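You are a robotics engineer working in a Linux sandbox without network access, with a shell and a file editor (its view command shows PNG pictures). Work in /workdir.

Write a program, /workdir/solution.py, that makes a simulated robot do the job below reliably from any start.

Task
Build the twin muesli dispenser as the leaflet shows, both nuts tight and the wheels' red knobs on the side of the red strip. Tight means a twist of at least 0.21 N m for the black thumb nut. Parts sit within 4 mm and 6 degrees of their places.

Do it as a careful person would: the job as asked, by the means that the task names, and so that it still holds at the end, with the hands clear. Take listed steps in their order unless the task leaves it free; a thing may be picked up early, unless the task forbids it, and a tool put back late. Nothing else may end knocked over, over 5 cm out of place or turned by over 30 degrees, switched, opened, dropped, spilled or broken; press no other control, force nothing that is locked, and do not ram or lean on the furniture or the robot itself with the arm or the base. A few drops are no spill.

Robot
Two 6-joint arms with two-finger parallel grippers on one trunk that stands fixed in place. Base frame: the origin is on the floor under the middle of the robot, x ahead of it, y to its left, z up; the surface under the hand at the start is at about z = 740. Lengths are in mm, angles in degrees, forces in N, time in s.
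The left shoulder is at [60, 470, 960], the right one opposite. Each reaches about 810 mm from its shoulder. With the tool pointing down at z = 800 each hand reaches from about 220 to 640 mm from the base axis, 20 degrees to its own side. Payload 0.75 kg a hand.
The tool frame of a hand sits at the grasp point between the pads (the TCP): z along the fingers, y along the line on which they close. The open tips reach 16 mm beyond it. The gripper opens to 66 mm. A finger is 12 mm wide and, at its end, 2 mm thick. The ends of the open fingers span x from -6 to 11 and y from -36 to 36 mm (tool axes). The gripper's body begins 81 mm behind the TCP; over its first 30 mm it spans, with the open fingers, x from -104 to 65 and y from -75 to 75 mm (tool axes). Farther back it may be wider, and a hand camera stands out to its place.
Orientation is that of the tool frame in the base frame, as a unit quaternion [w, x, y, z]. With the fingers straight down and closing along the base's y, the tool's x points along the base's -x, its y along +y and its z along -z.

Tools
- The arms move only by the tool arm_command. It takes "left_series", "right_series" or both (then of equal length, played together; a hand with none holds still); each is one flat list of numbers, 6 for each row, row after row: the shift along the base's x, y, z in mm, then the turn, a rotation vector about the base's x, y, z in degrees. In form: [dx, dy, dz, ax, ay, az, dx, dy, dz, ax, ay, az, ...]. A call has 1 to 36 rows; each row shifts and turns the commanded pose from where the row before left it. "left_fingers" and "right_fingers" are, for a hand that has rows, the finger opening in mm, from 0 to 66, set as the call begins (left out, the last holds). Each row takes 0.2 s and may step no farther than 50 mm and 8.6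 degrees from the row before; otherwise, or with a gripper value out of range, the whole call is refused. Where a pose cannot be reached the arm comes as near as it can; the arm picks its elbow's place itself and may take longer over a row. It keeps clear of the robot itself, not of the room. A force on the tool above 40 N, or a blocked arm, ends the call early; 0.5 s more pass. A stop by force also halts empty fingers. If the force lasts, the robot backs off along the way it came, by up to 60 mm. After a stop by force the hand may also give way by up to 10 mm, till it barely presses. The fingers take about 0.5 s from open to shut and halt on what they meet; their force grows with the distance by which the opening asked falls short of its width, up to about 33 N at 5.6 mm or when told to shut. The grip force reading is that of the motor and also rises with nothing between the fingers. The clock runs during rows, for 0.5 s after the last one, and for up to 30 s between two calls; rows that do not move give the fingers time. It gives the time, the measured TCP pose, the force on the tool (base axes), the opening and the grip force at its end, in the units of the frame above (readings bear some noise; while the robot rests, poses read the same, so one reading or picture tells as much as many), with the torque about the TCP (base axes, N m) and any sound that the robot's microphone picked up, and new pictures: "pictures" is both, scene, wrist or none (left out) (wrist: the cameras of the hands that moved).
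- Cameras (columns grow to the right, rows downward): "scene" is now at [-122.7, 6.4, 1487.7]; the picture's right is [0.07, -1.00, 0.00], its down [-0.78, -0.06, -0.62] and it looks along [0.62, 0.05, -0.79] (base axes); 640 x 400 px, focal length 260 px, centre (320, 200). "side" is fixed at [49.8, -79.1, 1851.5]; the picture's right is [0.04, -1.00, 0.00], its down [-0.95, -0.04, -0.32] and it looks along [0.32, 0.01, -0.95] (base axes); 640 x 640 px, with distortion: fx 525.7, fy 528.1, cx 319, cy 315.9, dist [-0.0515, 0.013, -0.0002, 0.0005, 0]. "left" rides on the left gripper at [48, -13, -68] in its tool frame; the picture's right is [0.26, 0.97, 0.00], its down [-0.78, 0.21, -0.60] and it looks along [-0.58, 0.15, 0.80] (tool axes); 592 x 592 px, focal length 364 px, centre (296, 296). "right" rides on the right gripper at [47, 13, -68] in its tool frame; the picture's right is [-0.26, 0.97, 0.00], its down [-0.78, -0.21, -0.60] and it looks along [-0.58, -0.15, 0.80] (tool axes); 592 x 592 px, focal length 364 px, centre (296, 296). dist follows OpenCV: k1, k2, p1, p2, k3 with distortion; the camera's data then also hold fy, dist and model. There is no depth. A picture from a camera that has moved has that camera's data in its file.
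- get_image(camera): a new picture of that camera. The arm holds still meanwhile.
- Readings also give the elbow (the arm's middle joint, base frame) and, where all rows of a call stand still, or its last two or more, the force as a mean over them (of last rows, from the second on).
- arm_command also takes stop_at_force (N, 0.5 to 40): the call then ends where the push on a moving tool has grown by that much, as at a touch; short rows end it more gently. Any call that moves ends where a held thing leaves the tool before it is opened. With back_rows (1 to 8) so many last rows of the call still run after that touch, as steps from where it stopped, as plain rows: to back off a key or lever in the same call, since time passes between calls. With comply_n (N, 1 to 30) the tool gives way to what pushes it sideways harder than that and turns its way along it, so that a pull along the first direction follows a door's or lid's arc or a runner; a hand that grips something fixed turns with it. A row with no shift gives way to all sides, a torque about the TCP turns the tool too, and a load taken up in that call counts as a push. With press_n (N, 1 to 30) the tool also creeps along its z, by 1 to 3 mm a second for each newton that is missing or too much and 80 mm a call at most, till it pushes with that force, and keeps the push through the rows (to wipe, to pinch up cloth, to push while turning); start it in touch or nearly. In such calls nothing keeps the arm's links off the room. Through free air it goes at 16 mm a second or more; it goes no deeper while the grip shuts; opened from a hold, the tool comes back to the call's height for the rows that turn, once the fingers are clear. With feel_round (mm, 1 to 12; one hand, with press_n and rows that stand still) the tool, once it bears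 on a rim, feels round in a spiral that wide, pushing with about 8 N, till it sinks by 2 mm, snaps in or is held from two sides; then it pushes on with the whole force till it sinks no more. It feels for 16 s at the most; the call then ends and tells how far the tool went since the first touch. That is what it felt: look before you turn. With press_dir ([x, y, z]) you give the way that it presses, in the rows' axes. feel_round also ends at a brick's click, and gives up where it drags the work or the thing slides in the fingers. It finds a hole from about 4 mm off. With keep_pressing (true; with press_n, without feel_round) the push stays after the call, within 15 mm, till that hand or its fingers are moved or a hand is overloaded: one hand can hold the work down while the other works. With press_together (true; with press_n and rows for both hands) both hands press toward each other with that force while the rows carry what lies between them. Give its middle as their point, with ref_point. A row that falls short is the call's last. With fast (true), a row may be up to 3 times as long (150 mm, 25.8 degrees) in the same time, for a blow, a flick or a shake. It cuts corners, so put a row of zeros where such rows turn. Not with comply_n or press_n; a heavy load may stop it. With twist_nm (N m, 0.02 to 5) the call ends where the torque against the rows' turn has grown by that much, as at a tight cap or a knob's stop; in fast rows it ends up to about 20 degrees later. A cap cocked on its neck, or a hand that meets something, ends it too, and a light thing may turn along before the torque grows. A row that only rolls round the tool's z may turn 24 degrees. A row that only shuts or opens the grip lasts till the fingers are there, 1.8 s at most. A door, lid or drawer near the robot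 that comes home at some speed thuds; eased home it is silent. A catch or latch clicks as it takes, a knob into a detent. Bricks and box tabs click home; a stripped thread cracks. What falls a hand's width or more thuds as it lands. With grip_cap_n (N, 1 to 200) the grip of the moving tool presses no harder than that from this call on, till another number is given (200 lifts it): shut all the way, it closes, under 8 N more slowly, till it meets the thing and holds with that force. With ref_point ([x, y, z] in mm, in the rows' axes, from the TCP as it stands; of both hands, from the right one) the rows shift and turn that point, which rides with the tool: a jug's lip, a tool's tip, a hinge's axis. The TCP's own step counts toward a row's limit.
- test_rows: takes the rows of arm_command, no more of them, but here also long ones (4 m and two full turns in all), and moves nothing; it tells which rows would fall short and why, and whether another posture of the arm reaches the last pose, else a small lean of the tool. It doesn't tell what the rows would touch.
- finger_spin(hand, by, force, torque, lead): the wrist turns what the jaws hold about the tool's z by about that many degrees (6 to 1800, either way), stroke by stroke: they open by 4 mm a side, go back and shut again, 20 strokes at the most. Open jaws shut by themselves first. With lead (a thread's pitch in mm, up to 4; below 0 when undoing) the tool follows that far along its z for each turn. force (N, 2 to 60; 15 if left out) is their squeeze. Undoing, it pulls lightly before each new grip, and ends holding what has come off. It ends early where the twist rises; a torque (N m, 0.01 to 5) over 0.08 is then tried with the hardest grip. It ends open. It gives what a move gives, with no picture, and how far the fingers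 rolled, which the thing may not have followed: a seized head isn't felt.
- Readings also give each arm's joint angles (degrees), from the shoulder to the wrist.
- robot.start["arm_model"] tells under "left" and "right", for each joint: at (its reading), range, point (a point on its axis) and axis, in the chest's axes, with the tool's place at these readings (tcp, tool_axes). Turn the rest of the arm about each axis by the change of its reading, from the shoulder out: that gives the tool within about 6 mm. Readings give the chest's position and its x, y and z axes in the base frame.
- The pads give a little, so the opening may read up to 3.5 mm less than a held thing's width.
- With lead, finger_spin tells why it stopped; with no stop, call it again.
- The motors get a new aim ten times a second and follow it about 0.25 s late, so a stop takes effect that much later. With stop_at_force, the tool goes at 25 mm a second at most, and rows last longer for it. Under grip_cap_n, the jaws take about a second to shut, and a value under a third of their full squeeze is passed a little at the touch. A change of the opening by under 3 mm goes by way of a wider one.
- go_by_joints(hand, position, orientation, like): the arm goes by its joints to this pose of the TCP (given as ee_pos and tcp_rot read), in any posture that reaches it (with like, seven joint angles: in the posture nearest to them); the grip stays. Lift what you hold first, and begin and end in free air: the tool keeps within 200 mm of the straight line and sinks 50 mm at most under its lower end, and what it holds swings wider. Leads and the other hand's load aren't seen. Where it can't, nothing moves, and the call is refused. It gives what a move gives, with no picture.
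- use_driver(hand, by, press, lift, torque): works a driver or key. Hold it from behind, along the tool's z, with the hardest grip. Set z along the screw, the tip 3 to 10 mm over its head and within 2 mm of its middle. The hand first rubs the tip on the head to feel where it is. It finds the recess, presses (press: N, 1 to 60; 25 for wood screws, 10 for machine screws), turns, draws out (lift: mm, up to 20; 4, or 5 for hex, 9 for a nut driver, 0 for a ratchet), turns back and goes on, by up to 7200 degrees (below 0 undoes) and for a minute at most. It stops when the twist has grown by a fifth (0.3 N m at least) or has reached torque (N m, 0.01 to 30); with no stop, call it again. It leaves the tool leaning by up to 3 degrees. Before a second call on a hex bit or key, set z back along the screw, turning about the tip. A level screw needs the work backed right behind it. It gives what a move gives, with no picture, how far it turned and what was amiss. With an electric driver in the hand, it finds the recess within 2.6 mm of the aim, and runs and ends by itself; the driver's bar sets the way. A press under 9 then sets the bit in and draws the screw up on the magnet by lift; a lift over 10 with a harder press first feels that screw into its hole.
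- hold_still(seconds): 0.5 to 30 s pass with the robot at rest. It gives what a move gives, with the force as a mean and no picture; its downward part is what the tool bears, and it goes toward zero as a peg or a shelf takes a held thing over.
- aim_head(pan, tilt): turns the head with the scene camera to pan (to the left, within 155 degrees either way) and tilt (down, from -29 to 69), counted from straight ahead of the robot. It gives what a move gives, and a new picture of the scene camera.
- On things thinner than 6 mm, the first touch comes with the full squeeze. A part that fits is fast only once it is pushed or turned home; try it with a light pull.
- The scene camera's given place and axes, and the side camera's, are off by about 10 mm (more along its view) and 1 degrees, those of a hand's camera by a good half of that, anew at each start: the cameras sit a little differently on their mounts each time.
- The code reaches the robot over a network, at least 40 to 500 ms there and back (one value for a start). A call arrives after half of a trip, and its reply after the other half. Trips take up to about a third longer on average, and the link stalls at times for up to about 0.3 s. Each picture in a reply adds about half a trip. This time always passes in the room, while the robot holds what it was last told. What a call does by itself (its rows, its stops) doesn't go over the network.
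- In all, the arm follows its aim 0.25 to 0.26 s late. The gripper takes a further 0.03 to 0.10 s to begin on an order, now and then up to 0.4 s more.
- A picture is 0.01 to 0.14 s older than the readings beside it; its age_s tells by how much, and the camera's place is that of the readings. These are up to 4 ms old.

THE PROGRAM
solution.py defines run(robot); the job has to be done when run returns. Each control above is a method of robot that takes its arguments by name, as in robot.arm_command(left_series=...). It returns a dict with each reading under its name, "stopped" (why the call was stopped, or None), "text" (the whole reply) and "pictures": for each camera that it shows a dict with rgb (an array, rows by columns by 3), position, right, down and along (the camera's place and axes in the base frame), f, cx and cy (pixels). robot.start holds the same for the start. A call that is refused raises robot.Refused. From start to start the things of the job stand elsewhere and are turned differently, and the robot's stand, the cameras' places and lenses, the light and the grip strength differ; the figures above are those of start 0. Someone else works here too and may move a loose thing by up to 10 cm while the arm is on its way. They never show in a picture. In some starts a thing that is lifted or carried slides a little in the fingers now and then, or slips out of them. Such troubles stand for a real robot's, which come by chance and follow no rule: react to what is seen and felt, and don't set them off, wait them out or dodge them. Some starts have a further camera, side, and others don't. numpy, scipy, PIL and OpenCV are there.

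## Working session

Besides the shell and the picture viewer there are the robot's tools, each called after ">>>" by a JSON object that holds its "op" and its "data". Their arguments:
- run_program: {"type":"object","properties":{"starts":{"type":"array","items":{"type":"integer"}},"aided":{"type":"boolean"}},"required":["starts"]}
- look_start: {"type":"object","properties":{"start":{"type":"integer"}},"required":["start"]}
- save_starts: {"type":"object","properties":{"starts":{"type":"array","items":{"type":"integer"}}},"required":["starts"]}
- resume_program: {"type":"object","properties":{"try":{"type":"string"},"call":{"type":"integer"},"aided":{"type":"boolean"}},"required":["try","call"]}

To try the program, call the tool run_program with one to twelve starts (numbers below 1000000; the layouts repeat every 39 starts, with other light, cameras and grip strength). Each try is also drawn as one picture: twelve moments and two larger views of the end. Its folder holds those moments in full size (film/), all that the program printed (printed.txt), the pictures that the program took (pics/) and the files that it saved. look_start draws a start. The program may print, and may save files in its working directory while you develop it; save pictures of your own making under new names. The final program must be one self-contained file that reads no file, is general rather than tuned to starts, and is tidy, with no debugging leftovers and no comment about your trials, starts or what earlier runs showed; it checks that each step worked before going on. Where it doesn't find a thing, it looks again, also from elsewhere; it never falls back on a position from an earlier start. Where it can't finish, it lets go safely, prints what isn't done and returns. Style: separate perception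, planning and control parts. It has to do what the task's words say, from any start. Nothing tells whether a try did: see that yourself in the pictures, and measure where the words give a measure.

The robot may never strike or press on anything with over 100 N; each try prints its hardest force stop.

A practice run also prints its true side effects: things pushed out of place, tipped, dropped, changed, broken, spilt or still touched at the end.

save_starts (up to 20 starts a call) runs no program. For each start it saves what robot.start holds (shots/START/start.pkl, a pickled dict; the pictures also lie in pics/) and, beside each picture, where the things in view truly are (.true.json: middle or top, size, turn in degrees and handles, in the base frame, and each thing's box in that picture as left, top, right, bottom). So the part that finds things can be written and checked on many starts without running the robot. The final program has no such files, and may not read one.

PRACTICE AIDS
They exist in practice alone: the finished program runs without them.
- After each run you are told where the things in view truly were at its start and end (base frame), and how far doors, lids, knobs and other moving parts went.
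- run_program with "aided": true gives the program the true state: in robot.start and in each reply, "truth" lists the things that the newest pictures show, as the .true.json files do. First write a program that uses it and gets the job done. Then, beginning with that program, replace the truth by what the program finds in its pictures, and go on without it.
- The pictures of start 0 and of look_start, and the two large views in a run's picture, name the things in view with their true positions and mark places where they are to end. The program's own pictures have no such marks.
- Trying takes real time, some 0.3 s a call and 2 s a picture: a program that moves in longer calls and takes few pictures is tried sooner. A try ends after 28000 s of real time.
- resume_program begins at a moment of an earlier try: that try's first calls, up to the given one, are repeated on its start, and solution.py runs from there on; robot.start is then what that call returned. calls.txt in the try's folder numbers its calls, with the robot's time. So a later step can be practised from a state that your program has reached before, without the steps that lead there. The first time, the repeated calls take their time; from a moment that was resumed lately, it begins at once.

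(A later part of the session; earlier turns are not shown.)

```bash
cd /workdir && cat src/35_linkage.py src/40_belief.py src/45_world.py
```

```text
# ---------------------------------------------------------------------------
# Kinematics
# ---------------------------------------------------------------------------

class Linkage:
    """An arm's six joints: waist, shoulder, elbow, forearm roll, wrist pitch and wrist roll."""

    UPPER_ARM, FOREARM, TOOL = np.array([59.55, 0.0, 300.0]), 300.0, 199.75
    STRAIGHT_ELBOW = heading((UPPER_ARM[2], UPPER_ARM[0]))
    LOWEST = np.array([-100.0, -90.0, STRAIGHT_ELBOW + 12, -120.0, 10.0, -171.0])
    HIGHEST = np.array([100.0, 69.0, 165.0, 120.0, 122.0, 171.0])

    def __init__(self, side):
        """The side is 1 for the right arm and -1 for the left."""
        self.shoulder = np.array([60.0, -470.0 * side, 960.0])
        self.senses = np.array([side, 1, 1, side, 1, side])

    def links(self, joints):
        """The tool's pose, and a point and the direction of each joint's axis."""
        point, rotation, points, axes = self.shoulder, np.eye(3), [], []
        offsets = {2: self.UPPER_ARM, 3: self.FOREARM * UP}
        for k, (axis, angle) in enumerate(zip((2, 1, 1, 2, 1, 2), joints)):
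            if k in offsets:
                point = point + rotation @ offsets[k]
            rotation = rotation @ about(axis, angle)
            points.append(point)
            axes.append(rotation[:, axis])
        return pose(point + self.TOOL * rotation[:, 2], rotation), np.array(points), np.array(axes)

    def tool(self, joints):
        return self.links(joints)[0]

    def jacobian(self, joints):
        tool, points, axes = self.links(joints)
        return np.c_[np.radians(np.cross(axes, tool[:3, 3] - points)), axes].T

    def loads(self, joints):
        """Roughly, the torque of the links' weight about each joint, in N m."""
        tool, points, axes = self.links(joints)
        centres = np.array([points[1] + points[2], points[2] + points[3], 1.2 * points[3] + 0.8 * tool[:3, 3]]) / 2
        weights = np.array([7.8, 6.9, 7.8]) * (np.arange(6)[:, None] <= np.array([1, 2, 5]))
        moments = (weights[..., None] * (centres - points[:, None])).sum(1)
        return (np.cross(moments, -UP) * axes).sum(1) / 1000

    def joints(self, tools):
        """The joint angles for one tool pose or many; out of reach, the elbow comes out straight."""
        wrist = tools[..., :3, 3] - self.TOOL * tools[..., :3, 2] - self.shoulder
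        waist = np.arctan2(wrist[..., 1], wrist[..., 0])
        out, upper = np.hypot(wrist[..., 0], wrist[..., 1]), np.linalg.norm(self.UPPER_ARM)
        cosine = (out ** 2 + wrist[..., 2] ** 2 - upper ** 2 - self.FOREARM ** 2) / (2 * upper * self.FOREARM)
        bend = np.arccos(np.clip(cosine, -1, 1))
        rise = np.arctan2(out, wrist[..., 2])
        rise = rise - np.arctan2(self.FOREARM * np.sin(bend), upper + self.FOREARM * np.cos(bend))
        forearm = Rotation.from_euler("ZY", np.stack([waist, rise + bend], -1).reshape(-1, 2)).as_matrix()
        hand = np.swapaxes(forearm.reshape(tools[..., :3, :3].shape), -1, -2) @ tools[..., :3, :3]
        angles = np.stack([waist, rise, bend, np.arctan2(hand[..., 1, 2], hand[..., 0, 2]),
                           np.arccos(np.clip(hand[..., 2, 2], -1, 1)),
                           np.arctan2(hand[..., 2, 1], -hand[..., 2, 0])], -1)
        return np.degrees(angles) + self.STRAIGHT_ELBOW * np.array([0, -1, 1, 0, 0, 0])

    def room(self, joints):
        """How many degrees the joints are from the nearest of their limits."""
        return np.minimum(joints - self.LOWEST, self.HIGHEST - joints).min(-1)


# ---------------------------------------------------------------------------
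# Perception: one Kalman filter over the things' poses and the arms' errors
# ---------------------------------------------------------------------------

class Belief:
    """The joint uncertainty of all members. Each has a slot in it and can be nudged."""

    def __init__(self):
        self.covariance = np.zeros((0, 0))
        self.members = []

    def enrol(self, member, spreads):
        first = len(self.covariance)
        self.covariance = block_diag(self.covariance, np.diag(np.square(spreads)))
        self.members.append(member)
        return slice(first, len(self.covariance))

    def blank(self):
        return np.zeros((6, len(self.covariance)))

    def correct(self, node, camera, sighting):
        """Takes in what a camera's picture tells of a node."""
        applied = np.zeros(len(self.covariance))
        for _ in range(3):
            expected, slopes = node.seen_from(camera)
            shared = self.covariance @ slopes.T
            gain = shared @ np.linalg.inv(np.eye(6) + sighting.information @ slopes @ shared)
            surprise = step_between(expected, sighting.placement) + slopes @ applied
            change = gain @ (sighting.information @ surprise + sighting.pull)
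            for member in self.members:
                member.nudge((change - applied)[member.slot])
            applied = change
        self.covariance -= gain @ sighting.information @ shared.T
        self.covariance = (self.covariance + self.covariance.T) / 2


class Frame:
    """A member of the belief that has a placement, and slopes that tell how it moves with each number."""

    def seen_from(self, other):
        """The pose in another frame, and its slopes."""
        if other is None:
            return self.placement(), self.slopes()
        here, there = self.placement(), other.placement()
        slopes = self.slopes() - lever(here[:3, 3] - there[:3, 3]) @ other.slopes()
        return inverse(there) @ here, both(there[:3, :3].T) @ slopes

    def doubt(self, other):
        """The covariance of the pose in another frame."""
        slopes = self.seen_from(other)[1]
        return slopes @ self.belief.covariance @ slopes.T


class Node(Frame):
    """A frame with an uncertain pose in its parent's frame, or in the robot's if it has no parent."""

    def __init__(self, belief, local, spreads, parent=None):
        self.belief, self.local, self.parent = belief, local, parent
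        self.slot = belief.enrol(self, spreads)

    def nudge(self, step):
        self.local = nudged(self.local, step)

    def placement(self):
        return self.local if self.parent is None else self.parent.placement() @ self.local

    def slopes(self):
        if self.parent is None:
            slopes, above = self.belief.blank(), np.eye(4)
        else:
            above = self.parent.placement()
            slopes = lever(above[:3, :3] @ self.local[:3, 3]) @ self.parent.slopes()
        slopes[:, self.slot] = both(above[:3, :3])
        return slopes

    def attach(self, parent):
        """From now on rides with this parent, from where it is."""
        change = np.eye(len(self.belief.covariance))
        self.local, change[self.slot] = self.seen_from(parent)
        self.parent = parent
        self.belief.covariance = change @ self.belief.covariance @ change.T

    def reset(self, local, spreads, parent=None):
        self.local, self.parent = local, parent
        self.belief.covariance[self.slot] = self.belief.covariance[:, self.slot] = 0
        self.loosen(spreads)

    def loosen(self, spreads, frame=None):
        """Adds doubt along and about the axes of a frame that is given in the parent's."""
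        mixing = np.eye(6) if frame is None else lever(self.local[:3, 3] - frame[:3, 3]) @ both(frame[:3, :3])
        self.belief.covariance[self.slot, self.slot] += mixing @ np.diag(np.square(spreads)) @ mixing.T


class Hand(Frame):
    """Where a tool truly is: its joints' readings, with their offsets, the arm's sag and stand, and a rest."""

    OFFSETS, SAG, STAND, REST = slice(0, 6), slice(6, 12), slice(12, 15), slice(15, 21)
    SPREADS = np.array([1.0, 1.2, 1.5, 3.0, 3.0, 3.0, 0, 0.05, 0.08, 0.3, 0.5, 0, 2.0, 2.0, 2.0] +
                       [0.5] * 3 + [0.13] * 3)
    UPPER_ARM, FOREARM = link_shape(42, 306), link_shape(36, 300)

    def __init__(self, belief, name, start):
        side = 1 if name == "right" else -1
        self.belief, self.name, self.linkage = belief, name, Linkage(side)
        self.errors = np.zeros(len(self.SPREADS))
        self.slot = belief.enrol(self, self.SPREADS)
        self.gripper = gripper_shape(side)
        self.mounts = []
        self.read(start)
        self.last_joints = self.joints
        self.camera = Node(belief, self.mounts[0], np.zeros(6), self)
        self.camera.loosen((3.5, 3.5, 8.0, 0.4, 0.4, 0.4), self.camera.local)

    def read(self, reply):
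        """Takes the joints from the tool's reading, or from the camera's finer one if there is a picture."""
        rotation = Rotation.from_quat(np.roll(reply[f"{self.name}_tcp_rot"], -1)).as_matrix()
        tool = pose(reply[f"{self.name}_ee_pos"], rotation)
        picture = (reply.get("pictures") or {}).get(self.name)
        if picture is not None:
            self.mounts.append(inverse(tool) @ stated_pose(picture))
            steps = [step_between(self.mounts[0], mount) for mount in self.mounts]
            tool = stated_pose(picture) @ inverse(nudged(self.mounts[0], np.mean(steps, 0)))
        self.joints, self.opening = self.linkage.joints(tool), reply[f"{self.name}_opening"]

    def jaws(self, opening=None):
        return jaws_shape(round(self.opening if opening is None else opening))

    def bodies(self, joints, opening=None):
        """The shapes and poses of the jaws, the gripper, the forearm and the upper arm."""
        tool, points = self.tool(joints), self.linkage.links(joints + self.bias(joints))[1]
        return [(self.jaws(opening), tool), (self.gripper, tool),
                (self.FOREARM, pointing(points[2], points[3])), (self.UPPER_ARM, pointing(points[1], points[2]))]

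    def nudge(self, step):
        self.errors += step

    def bias(self, joints):
        return self.errors[self.OFFSETS] + self.errors[self.SAG] * self.linkage.loads(joints)

    def tool(self, joints):
        tool = self.linkage.tool(joints + self.bias(joints))
        return nudged(shifted(tool, self.errors[self.STAND]), self.errors[self.REST])

    def placement(self):
        return self.tool(self.joints)

    def slopes(self):
        jacobian = self.linkage.jacobian(self.joints + self.bias(self.joints))
        slopes = self.belief.blank()
        slopes[:, self.slot] = np.c_[jacobian, jacobian * self.linkage.loads(self.joints), np.eye(6, 3), np.eye(6)]
        return slopes

    def joints_for(self, tools):
        """The readings at which the tool truly has this pose, or roughly each of many poses."""
        bare = np.array(tools)
        bare[..., :3, 3] -= self.errors[self.STAND] + self.errors[self.REST][:3]
        bare[..., :3, :3] = turn(-self.errors[self.REST][3:]) @ bare[..., :3, :3]
        joints = self.linkage.joints(bare)
        if joints.ndim > 1:
            return joints - self.bias(self.joints)
        return joints - self.bias(joints - self.errors[self.OFFSETS])

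    def forget(self):
        """The unexplained rest of the error fades as the posture changes."""
        kept = 0.98 * math.exp(-np.linalg.norm(self.joints - self.last_joints) / 40)
        rest = slice(self.slot.start + self.REST.start, self.slot.stop)
        covariance = self.belief.covariance
        covariance[rest] *= kept
        covariance[:, rest] *= kept
        covariance[rest, rest] += np.diag((1 - kept ** 2) * self.SPREADS[self.REST] ** 2)
        self.errors[self.REST] *= kept
        self.last_joints = self.joints


# ---------------------------------------------------------------------------
# Perception: what is known of the things, and how pictures change it
# ---------------------------------------------------------------------------

PAD = np.array([4.0, 0.0, 11.0])


class Thing(Node):
    """It is located once it has a believed place, and sure once a hand's camera has seen it there."""

    def __init__(self, belief, kind):
        super().__init__(belief, np.eye(4), np.zeros(6))
        self.kind, self.shape = kind, kind.shape
        self.located = self.sure = False
        self.support = 0.0

    def centre(self):
        return carry(self.placement(), self.shape.middle)

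    def held(self):
        return isinstance(self.parent, Hand)


class World:
    def __init__(self, start):
        self.belief = Belief()
        self.hands = [Hand(self.belief, name, start) for name in ("left", "right")]
        self.neck = Node(self.belief, np.eye(4), np.zeros(6))
        self.head = Node(self.belief, np.eye(4), (9, 9, 13, 0.9, 0.9, 0.9), self.neck)
        self.things = [Thing(self.belief, kind) for kind in KINDS for _ in range(kind.count)]
        self.base = self.all(BASE)[0]

    def all(self, kind):
        return [thing for thing in self.things if thing.kind is kind]

    def load(self, hand):
        return next((thing for thing in self.things if thing.parent is hand), None)

    def unsure(self):
        return [thing for thing in self.things if not thing.sure]

    def read(self, reply):
        for hand in self.hands:
            hand.read(reply)

    def find_fingers(self, hand, picture):
        """Finds where the camera sits on the hand, from the fingers' outlines."""
        expected = hand.seen_from(hand.camera)[0]
        sighting = sight(View(picture), jaws_shape(hand.opening), expected, hand.doubt(hand.camera))
        found = sighting is not None and sighting.support > 0.75
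        if found:
            self.belief.correct(hand, hand.camera, sighting)
        return found

    def view(self, picture, camera):
        """The picture without the robot's own arms."""
        view, frame = View(picture), inverse(camera.placement())
        for hand in self.hands:
            if camera is hand.camera:
                view.hide(hand.jaws(), frame @ hand.placement(), 4)
            else:
                for shape, placement in hand.bodies(hand.joints):
                    view.hide(shape, frame @ placement, 6)
        return view

    def around(self, thing, camera):
        frame = inverse(camera.placement())
        return [(other.shape, frame @ other.placement()) for other in self.things
                if other.located and other is not thing]

    def survey(self, view, camera, accept, fallen):
        survey = Survey(view, camera.placement())
        for thing in self.things:
            if thing.sure:
                survey.explain(thing.shape, thing.placement())
        survey.search([thing.kind for thing in self.unsure()], accept, fallen)

    def nearest(self, things, find):
        """The thing that a find most likely is."""
        def distance(thing):
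            return np.linalg.norm((thing.placement() - find.placement)[:3, 3]) if thing.located else 120
        return min((thing for thing in things if thing.kind is find.kind), key=distance)

    def glimpse(self, picture, fallen=False):
        """Locates the unsure things roughly in a picture of the head's camera."""
        self.neck.local = stated_pose(picture)
        unsure = self.unsure()

        def accept(find):
            thing = self.nearest(unsure, find)
            unsure.remove(thing)
            thing.reset(find.placement, resting_spreads(find, 50, 3))
            seen = thing.seen_from(self.head)[0]
            across = np.eye(3) - np.outer(unit(seen[:3, 3]), unit(seen[:3, 3]))
            self.belief.correct(thing, self.head, Sighting(seen, block_diag(across / 9, np.zeros((3, 3))), np.zeros(6)))
            thing.located, thing.sure = True, find.kind in (LEAFLET, BASE, YOKE)
            return True

        self.survey(self.view(picture, self.head), self.head, accept, fallen)

    def look(self, hand, picture, focus=(), fallen=False):
        """Measures the things in focus and a few landmarks in a hand's picture. Gives the things seen."""
        hand.forget()
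        camera, view, seen = hand.camera, self.view(picture, hand.camera), set()
        landmarks = [thing for thing in self.things if thing.sure and not thing.held() and thing.kind is not LEAFLET]
        edges = {thing: len(Outline(view, thing.shape, thing.seen_from(camera)[0], gap=5.0)) for thing in landmarks}
        load = self.load(hand)
        if load and self.measure_load(view, camera, load):
            seen.add(load)
        for thing in sorted(landmarks, key=lambda thing: -edges[thing]):
            if thing.parent is not None and thing not in focus and len(seen) >= 4:
                continue
            sighting = self.sight(view, camera, thing) if edges[thing] >= 12 else None
            if sighting is None:
                continue
            if sighting.support > 0.5 and sighting.surprise < 30:
                self.belief.correct(thing, camera, sighting)
                seen.add(thing)
            elif thing.parent is None and thing is not self.base and sighting.support < 0.35 and sighting.edges > 30:
                thing.sure = False
        if self.unsure():
            self.survey(view, camera, lambda find: self.confirm(view, camera, find, seen), fallen)
        return seen

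    def sight(self, view, camera, thing, extra=0.0):
        behind = MAT if thing.parent is None else UNKNOWN
        return sight(view, thing.shape, thing.seen_from(camera)[0], thing.doubt(camera) + extra,
                     self.around(thing, camera), behind)

    def measure_load(self, view, camera, load):
        """Measures a held thing, with more doubt if it seems to have slid in the fingers."""
        load.loosen((0.1, 0.05, 0.1, 0.1, 0.2, 0.1), pose(PAD))
        sighting = self.sight(view, camera, load)
        if sighting is None or sighting.support < max(0.6, 0.9 * load.support) or sighting.surprise > 16:
            covariance = self.belief.covariance.copy()
            load.loosen((3.0, 0.7, 3.0, 2.0, 7.0, 2.0), pose(PAD))
            wider = self.sight(view, camera, load)
            if wider is not None and wider.support > (0 if sighting is None else sighting.support + 0.02):
                sighting = wider
            else:
                self.belief.covariance = covariance
        if sighting is None or sighting.support < 0.45:
            return False
        self.belief.correct(load, camera, sighting)
        load.support = sighting.support
        return True

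    def confirm(self, view, camera, find, seen):
        """Takes a find for an unsure thing if its edges are in the picture, too."""
        frame = inverse(camera.placement())
        others = [(thing.shape, frame @ thing.placement()) for thing in self.things if thing.sure]
        spreads = both(frame[:3, :3]) * np.maximum(resting_spreads(find, 4, 5), (0, 0, 1.0, 0.5, 0.5, 0))
        period = find.kind.yaw_period(find.placement)
        starts = [frame @ find.placement @ spun(2, yaw) for yaw in (np.arange(0, period, 15) if period in (90, 180)
                                                                    and find.kind is not YOKE else [0])]
        sightings = [sight(view, find.kind.shape, start, spreads @ spreads.T, others, MAT, 2) for start in starts]
        best = max(filter(None, sightings), key=lambda sighting: sighting.support, default=None)
        if best is None or best.support < 0.6 or best.edges < 30 or find.quality < 1.8:
            return False
        whole = view.project(carry(best.placement, find.kind.shape.skin))
        if view.shows(whole).mean() < (0.3 if find.kind.count == 1 else 0.7):
            return False
        thing = self.nearest(self.unsure(), find)
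        measured = camera.placement() @ best.placement
        yaw = turn_vector(measured[:3, :3] @ find.placement[:3, :3].T)[2]
        find.placement = pose((*measured[:2, 3], find.placement[2, 3]), about(2, yaw) @ find.placement[:3, :3])
        thing.reset(find.placement, resting_spreads(find, 20, 10))
        self.belief.correct(thing, camera, best)
        thing.located = thing.sure = True
        seen.add(thing)
        return True


def resting_spreads(find, shift, yaw):
    """The doubt about a thing that rests on the table."""
    return np.array([shift, shift, 0.15, 0.1, 0.1, yaw if find.kind.yaw_period(find.placement) else 0])
```

```bash
cd /workdir && cat src/50_grips.py src/55_planner.py
```

```text
# ---------------------------------------------------------------------------
# Planning: the leaflet's steps, and the ways to hold each part
# ---------------------------------------------------------------------------

DOWN = np.diag([-1.0, 1.0, -1.0])
TILTS = (0, 10, 20, 30, 35, 40, 45, 50, 60, -10, -20, -30, -40, -50)


@dataclass(eq=False)
class Step:
    """A step of the leaflet: a kind of part, and its places on the base."""
    kind: Kind
    support: Kind
    offsets: tuple
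    height: float
    entry: float
    play: float
    guides: list


STEPS = [
    Step(CUP, BASE, pair(50), 13.8, 5.1, 1.5, [(0, 0, 0)]),
    Step(PILLAR, BASE, pair(135), 13.8, 108.2, 0.5, [(0, 0, 0), (0, 0, 40)]),
    Step(YOKE, BASE, (0,), 93.8, 28.2, 0.7, [(-135, 0, 0), (135, 0, 0)]),
    Step(NUT, BASE, pair(135), 103.8, 18.2, 0.3, [(0, 0, 0), (0, 0, 15)]),
    Step(CHAMBER, YOKE, pair(50), 91.5, 12.3, 1.3, [(-17, -17, 0), (17, 17, 0)]),
    Step(WHEEL, CHAMBER, pair(50), 131.3, 55.2, 1.5, [(0, -26, 0), (0, 26, 0)]),
    Step(HOPPER, CHAMBER, pair(50), 157.4, 8.1, 1.3, [(-23, -23, 0), (23, 23, 0)]),
    Step(LID, HOPPER, pair(50), 257.3, 8.1, 3.0, [(0, 0, 0)]),
]


@dataclass(eq=False)
class Goal:
    """Where a part is to go: a pose on its support, or on the table if it has none."""
    local: np.ndarray
    turns: list
    step: Step = None
    support: Thing = None

    def placement(self):
        return self.local if self.support is None else self.support.placement() @ self.local

    def entry(self):
        """The height above the goal at which the part first meets what guides it."""
        return self.step.entry if self.step else 0.0


@dataclass(eq=False)
class Grip:
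    """The tool's pose in a part's frame, the part's width there and the opening that passes over it."""
    tool: np.ndarray
    width: float
    opening: float
    cost: float
    drop: float = 0.0


def grips(point, yaws, width, opening, cost=0.0, best_tilt=10, drop=0.0, frame=np.eye(4)):
    """Grips from above with the pads at this point, tilted about the line on which they close."""
    return [Grip(frame @ pose(point, about(2, yaw) @ about(1, -tilt) @ DOWN) @ pose(-PAD), width, opening,
                 cost + ((tilt - best_tilt) / (40 if tilt > best_tilt else 25)) ** 2, drop)
            for yaw in yaws for tilt in TILTS]


GRIPS = {
    CUP: grips((0, 0, 28), [0], 52.5, 66),
    PILLAR: grips((0, 0, 64), [0], 23.6, 44),
    YOKE: [grip for x in (0, -20, 20) for grip in grips((x, 0, 8.5), [0], 57.6, 66, abs(x) / 10)]
    + grips((0, 0, 8.5), [90], 62.6, 66, 8),
    NUT: grips((0, 0, 11.5), [0], 29.4, 48, best_tilt=0),
    CHAMBER: grips((0, 0, 58), [90], 55.8, 66) + grips((-16, 0, 58), [0], 55.8, 66, 2.5),
    WHEEL: [grip for roll in range(0, 60, 15) for drop in (0, 15)
            for grip in grips((0, -46, 0), pair(90), 29.0, 46, drop / 5, drop=drop, frame=spun(1, roll))],
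    HOPPER: [grip for angle in range(0, 90, 15)
             for grip in grips((0, 39.5, 97), (0, 180), 3.0, 26, frame=spun(2, angle))],
    LID: grips((0, 0, 22), [0], 20.8, 42),
}


# ---------------------------------------------------------------------------
# Planning: free postures and routes
# ---------------------------------------------------------------------------

def trunk_shape():
    shape = Shape()
    shape.block((-100, 170), pair(620), (700, 836), BLACK)
    for side in pair(470):
        shape.drum((100, 70), (836, 900), BLACK, frame=pose((60, side, 0)), outline=False)
    return shape.finish()


TRUNK = trunk_shape()


def gap_between(one, other, limit):
    """Roughly the distance between two bodies, each a shape and a pose; the limit if it is more."""
    apart = np.linalg.norm(carry(one[1], one[0].middle) - carry(other[1], other[0].middle))
    if apart < one[0].radius + other[0].radius + limit:
        for (shape, placement), (solid, frame) in (one, other), (other, one):
            points = carry(inverse(frame) @ placement, shape.skin)
            points = points[np.all((points > solid.low - limit) & (points < solid.high + limit), 1)]
            if len(points):
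                limit = min(limit, solid.clearance(points).min())
    return limit


def height_of(body):
    return carry(body[1], body[0].hull)[:, 2].min() - TABLE


def backed(tools, distance):
    return tools @ pose((0, 0, -distance))


def lifted(frames, height):
    return pose(height * UP) @ frames


def strain(hand, tools):
    """The cost of the posture at each tool pose; infinite where it is out of reach."""
    joints = hand.joints_for(tools)
    room = hand.linkage.room(joints)
    tilt = np.degrees(np.arccos(np.clip(-tools[..., 2, 2], -1, 1)))
    cost = (np.maximum(25 - room, 0) / 14) ** 2 + (tilt / 35) ** 2 + (joints[..., 5] / 200) ** 2
    return np.where(room > 0, cost + (joints[..., 3] / 90) ** 2, np.inf)


def arm_gap(hand, joints, opening, obstacles, limit, load=None):
    """How near an arm in this posture, or its load, comes to the obstacles, the table or the trunk."""
    jaws, gripper, forearm, _ = hand.bodies(joints, opening)
    bodies = [jaws, gripper, forearm] + ([(load.shape, jaws[1] @ load.local)] if load else [])
    limit = min(limit, height_of(jaws) + 12, *map(height_of, bodies[1:]))
    for body, obstacle in itertools.product(bodies, obstacles + [(TRUNK, np.eye(4))]):
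        if limit > 0:
            limit = gap_between(body, obstacle, limit)
    return limit


HOVER, LIFT, ABOVE = 55.0, 30.0, 18.0


class Site:
    """The ways to hold a part at one place, where it may have any of some poses."""

    def __init__(self, hands, shape, grips, poses, obstacles, entry=0.0):
        self.hands, self.shape, self.grips, self.obstacles = hands, shape, grips, obstacles
        self.poses = np.array([lifted(poses, grip.drop if entry else 0) for grip in grips])
        held = np.array([grip.tool for grip in grips])[:, None]
        tools, top = self.poses @ held, lifted(poses @ held, max(entry + ABOVE, LIFT))
        self.stations = np.stack([tools, backed(tools, HOVER / 2), backed(tools, HOVER), top], 2)
        self.strains = {hand: strain(hand, self.stations).max(-1) for hand in hands}
        self.known = {}

    def best(self, hand, g):
        """The cost and the index of the best pose for a hand with grip g; tight places cost more."""
        if (hand, g) not in self.known:
            best, strains = (np.inf, -1), self.strains[hand][g]
            for index in np.argsort(strains):
                if strains[index] < best[0]:
                    best = min(best, (strains[index] + self.tightness(hand, g, index), index))
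            self.known[hand, g] = best
        return self.known[hand, g]

    def tightness(self, hand, g, index):
        opening, tools, gap = self.grips[g].opening, self.stations[g, index], 12.0
        jaws, gripper = (hand.jaws(opening), tools[0]), (hand.gripper, tools[0])
        part = self.shape, self.poses[g, index]
        if height_of(jaws) < 1 or gap_between(jaws, part, 1) < 1 or gap_between(gripper, part, 4) < 4:
            return np.inf
        for tool in tools:
            gap = arm_gap(hand, hand.joints_for(tool), opening, self.obstacles, gap)
            if gap < 2:
                return np.inf
        return ((12 - gap) / 6) ** 2


@dataclass
class Transfer:
    """A hand, a grip, and which of the part's poses it takes at either site."""
    cost: float
    hand: Hand
    grip: Grip
    twin: int
    turn: int


def transfer(source, target, limit=np.inf):
    """The best way from one site to another with one grip, for less than the limit; None if there is none."""
    own, best = np.array([grip.cost for grip in source.grips]), None
    options = [(bound, hand, g) for hand in source.hands
               for g, bound in enumerate(own + source.strains[hand].min(1) + target.strains[hand].min(1))]
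    for bound, hand, g in sorted(options, key=lambda option: option[0]):
        if bound >= limit:
            break
        picking, index = source.best(hand, g)
        if picking < limit and (cost := own[g] + picking + target.best(hand, g)[0]) < limit:
            limit = cost
            best = Transfer(cost, hand, source.grips[g], index, target.best(hand, g)[1])
    return best


class Planner:
    def __init__(self, world):
        self.world = world
        self.random = np.random.default_rng(0)

    def obstacles(self, ignored=None):
        return [(thing.shape, thing.placement()) for thing in self.world.things
                if thing.located and not thing.held() and thing is not ignored]

    def standing(self, thing, placement=None):
        """The site of a part where it is, or at another pose."""
        poses = (thing.placement() if placement is None else placement) @ np.array(thing.kind.twins())
        return Site(self.world.hands, thing.shape, GRIPS[thing.kind], poses, self.obstacles(thing))

    def destination(self, thing, goal):
        poses = goal.placement() @ np.array(goal.turns)
        return Site(self.world.hands, thing.shape, GRIPS[thing.kind], poses, self.obstacles(thing), goal.entry())

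    def free_spots(self, thing):
        """Places on the table, amid the things, where this one could stand clear of the others."""
        hull = ConvexHull([other.placement()[:2, 3] for other in self.world.things if other.located]).equations
        spots = np.array([(x, y, TABLE) for x in range(250, 600, 25) for y in range(-500, 501, 25)])
        spots = spots[(spots[:, :2] @ hull[:, :2].T + hull[:, 2]).max(1) < 10]
        for shape, placement in self.obstacles(thing):
            footprint = ConvexHull(carry(placement, shape.hull)[:, :2]).equations
            needed = np.ptp(thing.shape.hull, axis=0)[:2].min() / 2 + 28
            spots = spots[(spots[:, :2] @ footprint[:, :2].T + footprint[:, 2]).max(1) > needed]
        return spots

    def relay(self, thing, source, target, limit=40.0):
        """A goal on the table by way of which a part gets from one site to another, or None."""
        def shoulder_near(point):
            return min((hand.linkage.shoulder for hand in self.world.hands), key=lambda s: np.linalg.norm(s - point))

        if not all(transfer(site, site) for site in (source, target)):
            return None
        shoulders = [shoulder_near(site.poses[0, 0, :3, 3]) for site in (source, target)]
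        spots = sorted(self.free_spots(thing), key=lambda spot: np.linalg.norm(spot - thing.centre()) + sum(
            max(np.linalg.norm(spot - shoulder) - 500, 0) ** 2 / 10 for shoulder in shoulders))
        rest, best = thing.kind.rests[0], None
        for spot in spots[:3] + spots[3:80:8]:
            for yaw in np.arange(0, thing.kind.yaw_period(rest) or 1, 30):
                placement = pose(spot, about(2, yaw)) @ rest
                if min(gap_between((thing.shape, placement), other, 20) for other in source.obstacles) < 20:
                    continue
                stop = self.standing(thing, placement)
                first = transfer(source, stop, limit)
                onward = first and transfer(stop, target, limit - first.cost)
                if onward:
                    best, limit = Goal(placement, thing.kind.twins()), first.cost + onward.cost - 0.5
        return best

    def viewpoint(self, hand, spot, tried=()):
        """The cost and posture of a look at a spot from a direction other than those tried, and the direction."""
        ray = hand.camera.local[:3, :3] @ unit((0, -0.3, 1))
        tools = np.array([pose(spot, about(2, yaw) @ about(1, -tilt) @ DOWN) @ pose(-hand.camera.local[:3, 3] - far * ray)
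                          for yaw in range(0, 360, 20) for tilt in range(-40, 21, 10) for far in (280, 340)])
        rays, postures = tools[:, :3, :3] @ ray, hand.joints_for(tools)
        costs = 0.5 * strain(hand, tools) + 8 * np.maximum(rays[:, 2] + 0.9, 0)
        costs += np.linalg.norm(postures - hand.joints, axis=1) / 150
        for direction in tried:
            costs += 20 * np.maximum(rays @ direction - 0.8, 0)
        obstacles = self.obstacles()
        for index in np.argsort(costs)[:np.isfinite(costs).sum()]:
            if arm_gap(hand, postures[index], 66, obstacles, 35, self.world.load(hand)) >= 35:
                return costs[index], postures[index], rays[index]
        return np.inf, None, None

    def route(self, hand, end, opening):
        """Postures that lead clear of everything from the present one to the end; None if none are found."""
        start, load, obstacles = hand.joints, self.world.load(hand), self.obstacles()

        def gap(joints, limit):
            return arm_gap(hand, joints, opening, obstacles, limit, load)

        ends = [(hand.tool(joints)[:3, 3], gap(joints, 22) - 3) for joints in (start, end)]

        def free(path):
            for a, b in zip(path, path[1:]):
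                count = math.ceil(np.abs((b - a) * (10, 10, 9, 4, 4, 3)).sum() / 22)
                for joints in self.random.permutation(np.linspace(a, b, count + 1)[1:]):
                    place = hand.tool(joints)[:3, 3]
                    needed = min(22, *(near + 0.15 * np.linalg.norm(place - point) for point, near in ends))
                    if hand.linkage.room(joints) < -8 or gap(joints, 22) < needed:
                        return False
            return True

        def raised_by(joints, angle):
            return np.clip(joints + angle * np.array([0, -1, 0.2, 0, 0.8, 0]), hand.linkage.LOWEST, hand.linkage.HIGHEST)

        if free([start, end]):
            return [end]
        angles = sorted(itertools.product((0, 5, 10, 16, 24, 34), repeat=2), key=lambda both_ends: max(both_ends) * 3 + sum(both_ends))
        for first, last in angles[1:]:
            path = [start, raised_by(start, first), raised_by(end, last), end]
            if free(path):
                return path[1:]
        for _ in range(150):
            vias = [raised_by(joints + self.random.normal(0, (7, 5, 12, 12, 12, 15)), self.random.uniform(0, 35))
                    for joints in (start, end)]
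            if free([start, *vias, end]):
                return [*vias, end]
        return None
```

```bash
cd /workdir && cat src/30_edges.py src/32_survey.py
```

```text
# ---------------------------------------------------------------------------
# Perception: fitting the models' edges to a picture
# ---------------------------------------------------------------------------

# For each material: its lightness, blueness and redness, then how much each of them varies.
LOOKS = np.array([
    [0.0, 0.45, -0.25, 0.30, 0.08, 0.06],
    [0.25, 0.0, 0.0, 0.45, 0.10, 0.04],
    [-0.9, 0.05, 0.0, 0.25, 0.12, 0.06],
    [-0.4, -1.1, 1.1, 0.30, 0.20, 0.20],
    [-0.1, -0.75, 0.35, 0.35, 0.15, 0.08],
    [0.1, 0.05, 0.0, 0.70, 0.25, 0.12],
    [0.0, 0.25, -0.12, 0.40, 0.25, 0.15],
    [0.0, 0.15, -0.08, 0.50, 0.40, 0.30],
])
CHANNEL_GAINS = np.array([1.0, 1.5, 1.0])


def colour_steps(steps, level):
    """Changes of lightness, blueness and redness from RGB changes about a mean colour."""
    relative = steps / (level + 12.0)
    r, g, b = relative[..., 0], relative[..., 1], relative[..., 2]
    return np.stack([steps.sum(-1) / (level.sum(-1) + 36.0), b - r, r - g], -1)


def stated_pose(picture):
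    axes = np.array([picture["right"], picture["down"], picture["along"]], float).T
    return pose(picture["position"], Rotation.from_matrix(axes).as_matrix())


class View:
    """A picture and its lens. Poses given to its methods are in the camera's frame."""

    def __init__(self, picture):
        self.rgb = cv2.GaussianBlur(picture["rgb"].astype(np.float32), (0, 0), 0.6)
        self.focal = float(picture["f"])
        self.centre = np.array([picture["cx"], picture["cy"]]) - 0.5
        self.size = np.array(self.rgb.shape[1::-1])
        self.hidden = np.zeros(self.rgb.shape[:2], np.uint8)
        self._responses = {}

    def project(self, points):
        return self.centre + self.focal * points[..., :2] / np.maximum(points[..., 2:], 1.0)

    def rays(self, pixels):
        return unit(np.c_[(pixels - self.centre) / self.focal, np.ones(len(pixels))])

    def shows(self, pixels, border=3):
        inside = np.all((pixels >= border) & (pixels <= self.size - 1 - border), -1)
        columns, rows = np.moveaxis(np.clip(np.rint(pixels), 0, self.size - 1).astype(int), -1, 0)
        return inside & (self.hidden[rows, columns] == 0)

    def colours(self, pixels):
        grid = pixels.astype(np.float32)
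        return cv2.remap(self.rgb, grid[..., 0], grid[..., 1], cv2.INTER_LINEAR, borderMode=cv2.BORDER_REPLICATE)

    def hide(self, shape, placement, grow):
        """Leaves out of the picture what a shape covers, and so many pixels around it."""
        mask = np.zeros_like(self.hidden)
        for solid in shape.solids:
            corners = carry(placement, solid)
            if corners[:, 2].mean() > 10:
                outline = cv2.convexHull(np.clip(self.project(corners) * 8, -1e5, 1e5).astype(np.int32))
                cv2.fillConvexPoly(mask, outline, 1, shift=3)
        self.hidden |= cv2.dilate(mask, disc(grow))

    def responses(self, slack):
        """For eight directions, how well an edge across that direction shows within the slack of each pixel."""
        if slack not in self._responses:
            level = cv2.blur(self.rgb, (7, 7))
            gx, gy = (colour_steps(cv2.Sobel(self.rgb, cv2.CV_32F, dx, 1 - dx) / 8, level) * CHANNEL_GAINS
                      for dx in (1, 0))
            xx, xy, yy = ((a * b).sum(-1).astype(np.float32) for a, b in ((gx, gx), (gx, gy), (gy, gy)))
            energy = xx + yy + 1e-9
            strength = energy / (energy + 0.035 ** 2) * (self.hidden == 0)
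            maps = []
            for angle in np.arange(8) * np.pi / 8:
                c, s = math.cos(angle), math.sin(angle)
                along = (c * c * xx + 2 * c * s * xy + s * s * yy) / energy
                sharp = (strength * along ** 6).astype(np.float32)
                soft = cv2.GaussianBlur(cv2.dilate(sharp, disc(slack)), (0, 0), 0.5 + 0.7 * slack)
                maps.append(soft - 0.6 * cv2.blur(soft, (31, 31)))
            self._responses[slack] = np.array(maps)
        return self._responses[slack]


def disc(radius):
    return cv2.getStructuringElement(cv2.MORPH_ELLIPSE, (2 * radius + 1, 2 * radius + 1))


def cast_rays(rays, bodies, margin=0.0):
    """Distance and material of what each of the camera's rays meets first among (shape, pose) pairs."""
    depth, material = np.full(len(rays), np.inf), np.full(len(rays), UNKNOWN)
    for shape, placement in bodies:
        found, kind = shape.cast(inverse(placement)[:3, 3], rays @ placement[:3, :3], margin)
        nearer = found < depth
        depth[nearer], material[nearer] = found[nearer], kind[nearer]
    return depth, material


def image_normals(view, points, tangents):
    along = unit(view.project(points + 0.1 * tangents) - view.project(points))
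    return np.c_[-along[:, 1], along[:, 0]]


class Outline:
    """The edges of one thing that should show in a view, and the picture's edges near them."""

    def __init__(self, view, shape, placement, others=(), behind=UNKNOWN, gap=3.0):
        self.view = view
        points, tangents = shape.edges(inverse(placement)[:3, 3])
        seen, directions = carry(placement, points), tangents @ placement[:3, :3].T
        pixels = view.project(seen)
        length = np.linalg.norm(view.project(seen + shape.spacing * directions) - pixels, axis=1)
        share = np.minimum(length / gap, 1.0)
        keep = np.diff(np.r_[0, np.floor(np.cumsum(share) + 1e-6)]) > 0
        keep = np.nonzero(keep & (seen[:, 2] > 15) & view.shows(pixels))[0]
        distance = np.linalg.norm(seen[keep], axis=1)
        rays = seen[keep] / distance[:, None]
        free = cast_rays(rays, [(shape, placement)], -0.25)[0] > distance - 1.0
        free &= cast_rays(rays, others, 0.5)[0] > distance - 4.0
        keep = keep[free]
        self.points, self.tangents = points[keep], tangents[keep]
        normals = image_normals(view, seen[keep], directions[keep])
        sides = np.vstack([pixels[keep] - 2 * normals, pixels[keep] + 2 * normals])
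        materials = cast_rays(view.rays(sides), [(shape, placement), *others])[1].reshape(2, -1)
        before, after = LOOKS[np.where(materials == UNKNOWN, behind, materials)]
        self.expected = np.clip((after[:, :3] - before[:, :3]) / np.hypot(after[:, 3:], before[:, 3:]), -2, 2) / 2
        self.weights = np.where((materials[0] == materials[1]) & (materials[0] != UNKNOWN), 0.6, 1.0)

    def __len__(self):
        return len(self.points)

    def match(self, placements, slack):
        """How well the edges lie on the picture's at each of many poses."""
        seen = np.einsum("kij,nj->kni", placements[:, :3, :3], self.points) + placements[:, None, :3, 3]
        middle = placements[len(placements) // 2]
        normals = image_normals(self.view, carry(middle, self.points), self.tangents @ middle[:3, :3].T)
        bins = np.rint(np.arctan2(normals[:, 1], normals[:, 0]) * 8 / np.pi).astype(int) % 8
        pixels = np.clip(np.rint(self.view.project(seen)), 0, self.view.size - 1).astype(int)
        return self.view.responses(slack)[bins, pixels[..., 1], pixels[..., 0]] @ self.weights / self.weights.sum()

    def search(self, placement, reach):
        """Collects the best few picture edges across each model edge, within the reach in pixels."""
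        seen = carry(placement, self.points)
        self.origins = self.view.project(seen)
        self.normals = image_normals(self.view, seen, self.tangents @ placement[:3, :3].T)
        offsets = np.arange(-reach - 2, reach + 3.0)
        line = self.origins[:, None] + offsets[:, None] * self.normals[:, None]
        sideways = (self.normals[:, ::-1] * (1, -1))[:, None]
        profile = sum(self.view.colours(line + k * sideways) for k in (-1.2, 0, 1.2)) / 3
        raw = (profile[:, 2:] - profile[:, :-2]) / 2
        steps = colour_steps(raw, cv2.blur(profile, (7, 1))[:, 1:-1]) * CHANNEL_GAINS
        size = np.linalg.norm(steps, axis=-1)
        against = (np.maximum(-steps * self.expected[:, None], 0) * np.abs(steps)).sum(-1) / (size ** 2 + 1e-9)
        slope = np.sqrt((raw ** 2).sum(-1) + 2 * (raw[..., 2] - raw[..., 0]) ** 2)
        left, top, right = slope[:, :-2], slope[:, 1:-1], slope[:, 2:]
        quality = (size ** 2 / (size ** 2 + 0.03 ** 2) * (1 - against) ** 3)[:, 1:-1]
        quality *= (top > left) & (top >= right) & self.view.shows(line[:, 2:-2], 1)
        places = offsets[2:-2] + np.clip(0.5 * (left - right) / np.minimum(left - 2 * top + right, -1e-6), -0.5, 0.5)
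        best = np.argsort(-quality, axis=1)[:, :5]
        self.offsets, self.quality = np.take_along_axis(places, best, 1), np.take_along_axis(quality, best, 1)

    def misfit(self, placement, spread):
        """Each edge's distance to its likeliest picture edge, a weight, and the distance's slope by the pose."""
        seen = carry(placement, self.points)
        moved = ((self.view.project(seen) - self.origins) * self.normals).sum(1)
        gaps = self.offsets - moved[:, None]
        likely = self.quality * np.exp(-0.5 * (gaps / spread) ** 2)
        rows, pick = np.arange(len(gaps)), likely.argmax(1)
        z = seen[:, 2:]
        slope = np.c_[self.normals, -(self.normals * seen[:, :2] / z).sum(1)] * self.view.focal / z
        jacobian = np.c_[slope, np.radians(np.cross(seen - placement[:3, 3], slope))]
        return gaps[rows, pick], likely[rows, pick] * self.weights, jacobian

    def support(self, placement):
        """The share of the edges that lie on an edge of the picture."""
        return self.misfit(placement, 1.2)[1].sum() / self.weights.sum()


@dataclass
class Sighting:
    """A thing's pose in a camera's frame, with the information and the remaining pull of the picture's edges."""
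    placement: np.ndarray
    information: np.ndarray
    pull: np.ndarray
    support: float = 1.0
    edges: int = 0
    surprise: float = 0.0


def settle(outline, placement, expected, prior, spreads):
    """Moves a pose onto the picture's edges, trusting ever closer ones only."""
    for spread in spreads:
        outline.search(placement, int(2.5 * spread) + 1)
        for _ in range(3):
            gaps, weights, jacobian = outline.misfit(placement, spread)
            weighted = jacobian.T * weights / max(spread, 1.2) ** 2
            pull = weighted @ gaps - prior @ step_between(expected, placement)
            placement = nudged(placement, np.linalg.solve(weighted @ jacobian + prior, pull))
    return placement


def likely_poses(outline, expected, covariance, count):
    """Tries a grid of poses over the doubt; gives the best few distinct ones, and the grid's step in pixels."""
    outline.search(expected, 1)
    jacobian = outline.misfit(expected, 1.0)[2]
    root = np.linalg.cholesky(covariance)
    motions, directions = np.linalg.eigh(root.T @ jacobian.T @ jacobian @ root / len(outline))
    motions = np.sqrt(np.maximum(motions, 1e-9))
    if motions.max() < 0.8:
        return [expected], 1
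    for slack in 1, 2, 3, 5, 8, 12:
        halves = np.floor(3.2 * motions / (1.1 * slack) + 0.35).astype(int)
        if np.prod(2 * halves + 1.0) <= 40000:
            break
    cells = np.indices(2 * halves + 1).reshape(6, -1).T - halves
    scaled = cells * 1.1 * slack / motions
    near = (scaled ** 2).sum(1) < 3.6 ** 2
    cells, scaled = cells[near], scaled[near]
    steps = scaled @ (root @ directions).T
    poses = np.tile(expected, (len(steps), 1, 1))
    poses[:, :3, :3] = turn(steps[:, 3:]) @ expected[:3, :3]
    poses[:, :3, 3] += steps[:, :3]
    scores = outline.match(poses, slack) - 0.003 * (scaled ** 2).sum(1)
    best = []
    while len(best) < count and scores.max() > -np.inf:
        best.append(scores.argmax())
        scores[np.abs(cells - cells[best[-1]]).max(1) <= 1] = -np.inf
    return poses[best], slack


def sight(view, shape, expected, covariance, others=(), behind=UNKNOWN, tries=4):
    """Looks for a thing within the doubt about its expected pose. None if too little of it is in view."""
    outline = Outline(view, shape, expected, others, behind, gap=5.0)
    if len(outline) < 10:
        return None
    covariance = covariance + 1e-6 * np.eye(6)
    prior = np.linalg.inv(covariance)
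    starts, slack = likely_poses(outline, expected, covariance, tries)

    def surprise(placement):
        step = step_between(expected, placement)
        return step @ prior @ step

    def merit(start):
        local = outline if slack < 3 else Outline(view, shape, start, others, behind, gap=5.0)
        if len(local) < 10:
            return -1.0, start
        placement = settle(local, start, expected, prior, [s for s in (8, 5, 3, 2, 1.3) if s <= slack + 1.5])
        return local.support(placement) - 0.006 * surprise(placement), placement

    placement = max(map(merit, starts), key=lambda found: found[0])[1]
    outline = Outline(view, shape, placement, others, behind)
    if len(outline) < 12:
        return None
    placement = settle(outline, placement, expected, prior, (1.5, 1.0))
    gaps, weights, jacobian = outline.misfit(placement, 1.0)
    weighted = jacobian.T * weights / 1.2 ** 2
    towards = carry(placement, outline.points).mean(0)
    floor = block_diag(np.outer(towards, towards) * 0.004 ** 2 + 0.15 ** 2 * np.eye(3), 0.15 ** 2 * np.eye(3))
    floor = lever(placement[:3, 3] - towards) @ floor @ lever(placement[:3, 3] - towards).T
    damping = np.linalg.inv(np.eye(6) + weighted @ jacobian @ floor)
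    return Sighting(placement, damping @ weighted @ jacobian, damping @ weighted @ gaps,
                    outline.support(placement), len(outline), surprise(placement))


# ---------------------------------------------------------------------------
# Perception: finding things on the mat by their colours
# ---------------------------------------------------------------------------

# For each material: the logarithms of its lightness, blueness and redness beside the mat's, then their spreads.
TINTS = np.array([
    [-0.05, 0.0, 0.0, 0.25, 0.045, 0.04],
    [0.03, -0.31, 0.0, 0.32, 0.065, 0.04],
    [-1.2, -0.17, 0.0, 0.38, 0.18, 0.06],
    [-0.5, -1.25, 0.45, 0.40, 0.35, 0.18],
    [-0.15, -0.88, -0.04, 0.35, 0.16, 0.06],
    [-0.08, -0.31, 0.0, 0.30, 0.06, 0.04],
    [-0.15, -0.16, 0.0, 0.22, 0.055, 0.04],
])


@dataclass
class Find:
    kind: Kind
    placement: np.ndarray
    gain: float = 0.0
    quality: float = 0.0


class Survey:
    """Explains a picture's colours as things that rest on the mat. Poses are in the robot's frame."""

    def __init__(self, view, camera):
        self.view, self.camera = view, camera
        self.step = max(1, round(2.2 * view.focal / (camera[2, 3] - TABLE)))
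        size = view.size // self.step
        rgb, hidden = (cv2.resize(image[:size[1] * self.step, :size[0] * self.step], size, interpolation=cv2.INTER_AREA)
                       for image in (view.rgb, view.hidden.astype(np.float32)))
        cells = np.moveaxis(np.indices(size[::-1])[::-1], 0, -1)
        self.rays = view.rays(self.pixel(cells.reshape(-1, 2))).reshape(*size[::-1], 3) @ camera[:3, :3].T
        self.fits = self.material_fits(rgb, (hidden == 0) & (self.rays[..., 2] < -0.2))
        self.explained = self.fits[MAT].copy()
        self.depth = np.full(size[::-1], np.inf)

    def pixel(self, cells):
        return (cells + 0.5) * self.step - 0.5

    def cell(self, points):
        return (self.view.project(carry(inverse(self.camera), points)) + 0.5) / self.step - 0.5

    def point_at(self, cell, height):
        ray = self.camera[:3, :3] @ self.view.rays(self.pixel(np.array([cell])))[0]
        return self.camera[:3, 3] + ray * (height - self.camera[2, 3]) / min(ray[2], -0.05)

    def material_fits(self, rgb, shown):
        """For each material, how well it fits each pixel; all zero off the mat."""
        r, g, b = np.moveaxis(np.log(rgb + 8), -1, 0)
        tints = np.stack([np.log(rgb.mean(-1) + 8), b - r, r - g + 0.5 * (b - r)], -1)
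        lit = shown & (tints[..., 0] > 3.7)
        self.mat = np.zeros(shown.shape, np.uint8)
        if lit.sum() < 100:
            return np.zeros((len(TINTS), *shown.shape), np.float32)
        blue = (lit & (tints[..., 1] > np.percentile(tints[lit, 1], 96) - 0.1)).astype(np.uint8)
        blue = cv2.morphologyEx(blue, cv2.MORPH_OPEN, disc(2))
        if blue.any():
            tints -= np.median(tints[blue > 0], 0)
            cv2.fillConvexPoly(self.mat, cv2.convexHull(cv2.findNonZero(blue)), 1)
        self.mat = cv2.erode(self.mat, disc(1)) * shown
        distances = (((tints - TINTS[:, None, None, :3]) / TINTS[:, None, None, 3:]) ** 2).sum(-1)
        return (np.log(np.exp(-distances / 2) + 0.02) * self.mat).astype(np.float32)

    def render(self, shape, placement):
        """The part of the picture that a thing covers, with the depths and materials there; or None."""
        corners = self.cell(carry(placement, shape.hull))
        low = np.maximum(np.floor(corners.min(0)), 0).astype(int)
        high = np.minimum(np.ceil(corners.max(0)) + 1, self.depth.shape[::-1]).astype(int)
        if np.any(high <= low):
            return None
        window = slice(low[1], high[1]), slice(low[0], high[0])
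        rays = self.rays[window]
        depth, material = shape.cast(carry(inverse(placement), self.camera[:3, 3]),
                                     rays.reshape(-1, 3) @ placement[:3, :3], tinted=True)
        return window, depth.reshape(rays.shape[:2]), material.reshape(rays.shape[:2])

    def changes(self, shape, placement):
        """The pixels at which a thing would show, its depth there and how well it would fit them."""
        drawn = self.render(shape, placement)
        if drawn is None:
            return (np.zeros(0, int),) * 2, np.zeros(0), np.zeros(0), 0
        window, depth, material = drawn
        shows = (depth < self.depth[window]) & ((material != CLEAR) | np.isinf(self.depth[window]))
        rows, columns = np.nonzero(shows & (self.mat[window] > 0))
        where = rows + window[0].start, columns + window[1].start
        material = material[rows, columns]
        depth = np.where(material == CLEAR, 1e6, depth[rows, columns])
        return where, depth, self.fits[(material, *where)], np.isfinite(drawn[1]).sum()

    def explain(self, shape, placement):
        where, depth, fits, _ = self.changes(shape, placement)
        self.depth[where], self.explained[where] = depth, np.maximum(fits, -0.5)

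    def weigh(self, find):
        where, _, fits, area = self.changes(find.kind.shape, find.placement)
        find.gain = float((fits - self.explained[where]).sum())
        find.quality = find.gain / max(len(fits), 0.4 * area, 8)
        return find

    def slide(self, kind, placement, reach):
        """Shifts a thing over the table, within the reach in cells, to where it explains the most."""
        drawn = self.render(kind.shape, placement)
        if drawn is None:
            return Find(kind, placement, -np.inf)
        (rows, columns), depth, material = drawn
        height, width = self.depth.shape
        around = np.ix_(np.clip(np.arange(rows.start - reach, rows.stop + reach), 0, height - 1),
                        np.clip(np.arange(columns.start - reach, columns.stop + reach), 0, width - 1))
        middle = carry(placement, kind.shape.middle)
        free = self.depth[around] > np.linalg.norm(middle - self.camera[:3, 3])
        gains = np.zeros((2 * reach + 1,) * 2, np.float32)
        for m in np.unique(material[np.isfinite(depth)]):
            evidence = (self.fits[m][around] - self.explained[around]) * free
            gains += cv2.matchTemplate(evidence, (material == m).astype(np.float32), cv2.TM_CCORR)
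        _, gain, _, peak = cv2.minMaxLoc(gains)
        moved = self.point_at(self.cell(middle) + peak - reach, middle[2])
        return Find(kind, shifted(placement, moved - middle), gain)

    def seeds(self, kind, count):
        """Cells amid unexplained patches of the kind's material."""
        evidence = np.maximum(self.fits[kind.material] - self.explained, 0)
        width = 0.25 * np.median(np.ptp(kind.shape.hull, axis=0)) / 3.0
        smooth = cv2.GaussianBlur(evidence, (0, 0), max(width, 1.5))
        rows, columns = np.nonzero((smooth == cv2.dilate(smooth, disc(int(width) + 3))) & (smooth > 0.6))
        order = np.argsort(-smooth[rows, columns])[:count]
        return np.c_[columns, rows][order]

    def turned(self, find, yaws, reach):
        """The best of a find's poses after some turns about its middle, each with a slide by a share of its size."""
        middle = pose(carry(find.placement, find.kind.shape.middle))
        distance = np.linalg.norm((middle - self.camera)[:3, 3])
        cells = int(reach * find.kind.shape.radius * self.view.focal / self.step / distance) + 2
        poses = [middle @ spun(2, yaw) @ inverse(middle) @ find.placement for yaw in yaws]
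        return max((self.slide(find.kind, placement, cells) for placement in poses), key=lambda found: found.gain)

    def fit(self, kind, rest, cell):
        """The best pose of a resting thing that covers this cell."""
        middle = carry(rest, kind.shape.middle)
        find = Find(kind, pose(self.point_at(cell, TABLE + middle[2]) - middle) @ rest)
        period, step = kind.yaw_period(rest), min(30.0, 1800 / kind.shape.radius)
        find = self.turned(find, [0] if kind is LEAFLET else np.arange(0, period or 1, step), 0.7)
        return self.weigh(self.turned(find, [0], 0.2))

    def polish(self, find):
        period, step = find.kind.yaw_period(find.placement), min(30.0, 1800 / find.kind.shape.radius)
        for change in (step, step, step / 2, step / 4, step / 8) if period else (0,):
            find = self.turned(find, {-change, 0, change}, 0.2)
        return self.weigh(find)

    def search(self, wanted, accept, fallen=False):
        """Offers things of the wanted kinds, which are listed once for each; the large ones first."""
        wanted = list(wanted)
        for group in [LEAFLET], [BASE], [YOKE], KINDS[3:], KINDS[3:]:
            offers = [self.fit(kind, rest, cell) for kind in group if kind in wanted
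                      for cell in self.seeds(kind, 3 if kind.count == 1 else 10)
                      for rest in kind.rests[:None if fallen else 1]]
            while offers := [o for o in map(self.weigh, offers) if o.kind in wanted and o.quality > 0.8]:
                offers.sort(key=lambda offer: offer.gain * offer.quality)
                best = self.polish(offers.pop())
                if accept(best):
                    wanted.remove(best.kind)
                    self.explain(best.kind.shape, best.placement)
```

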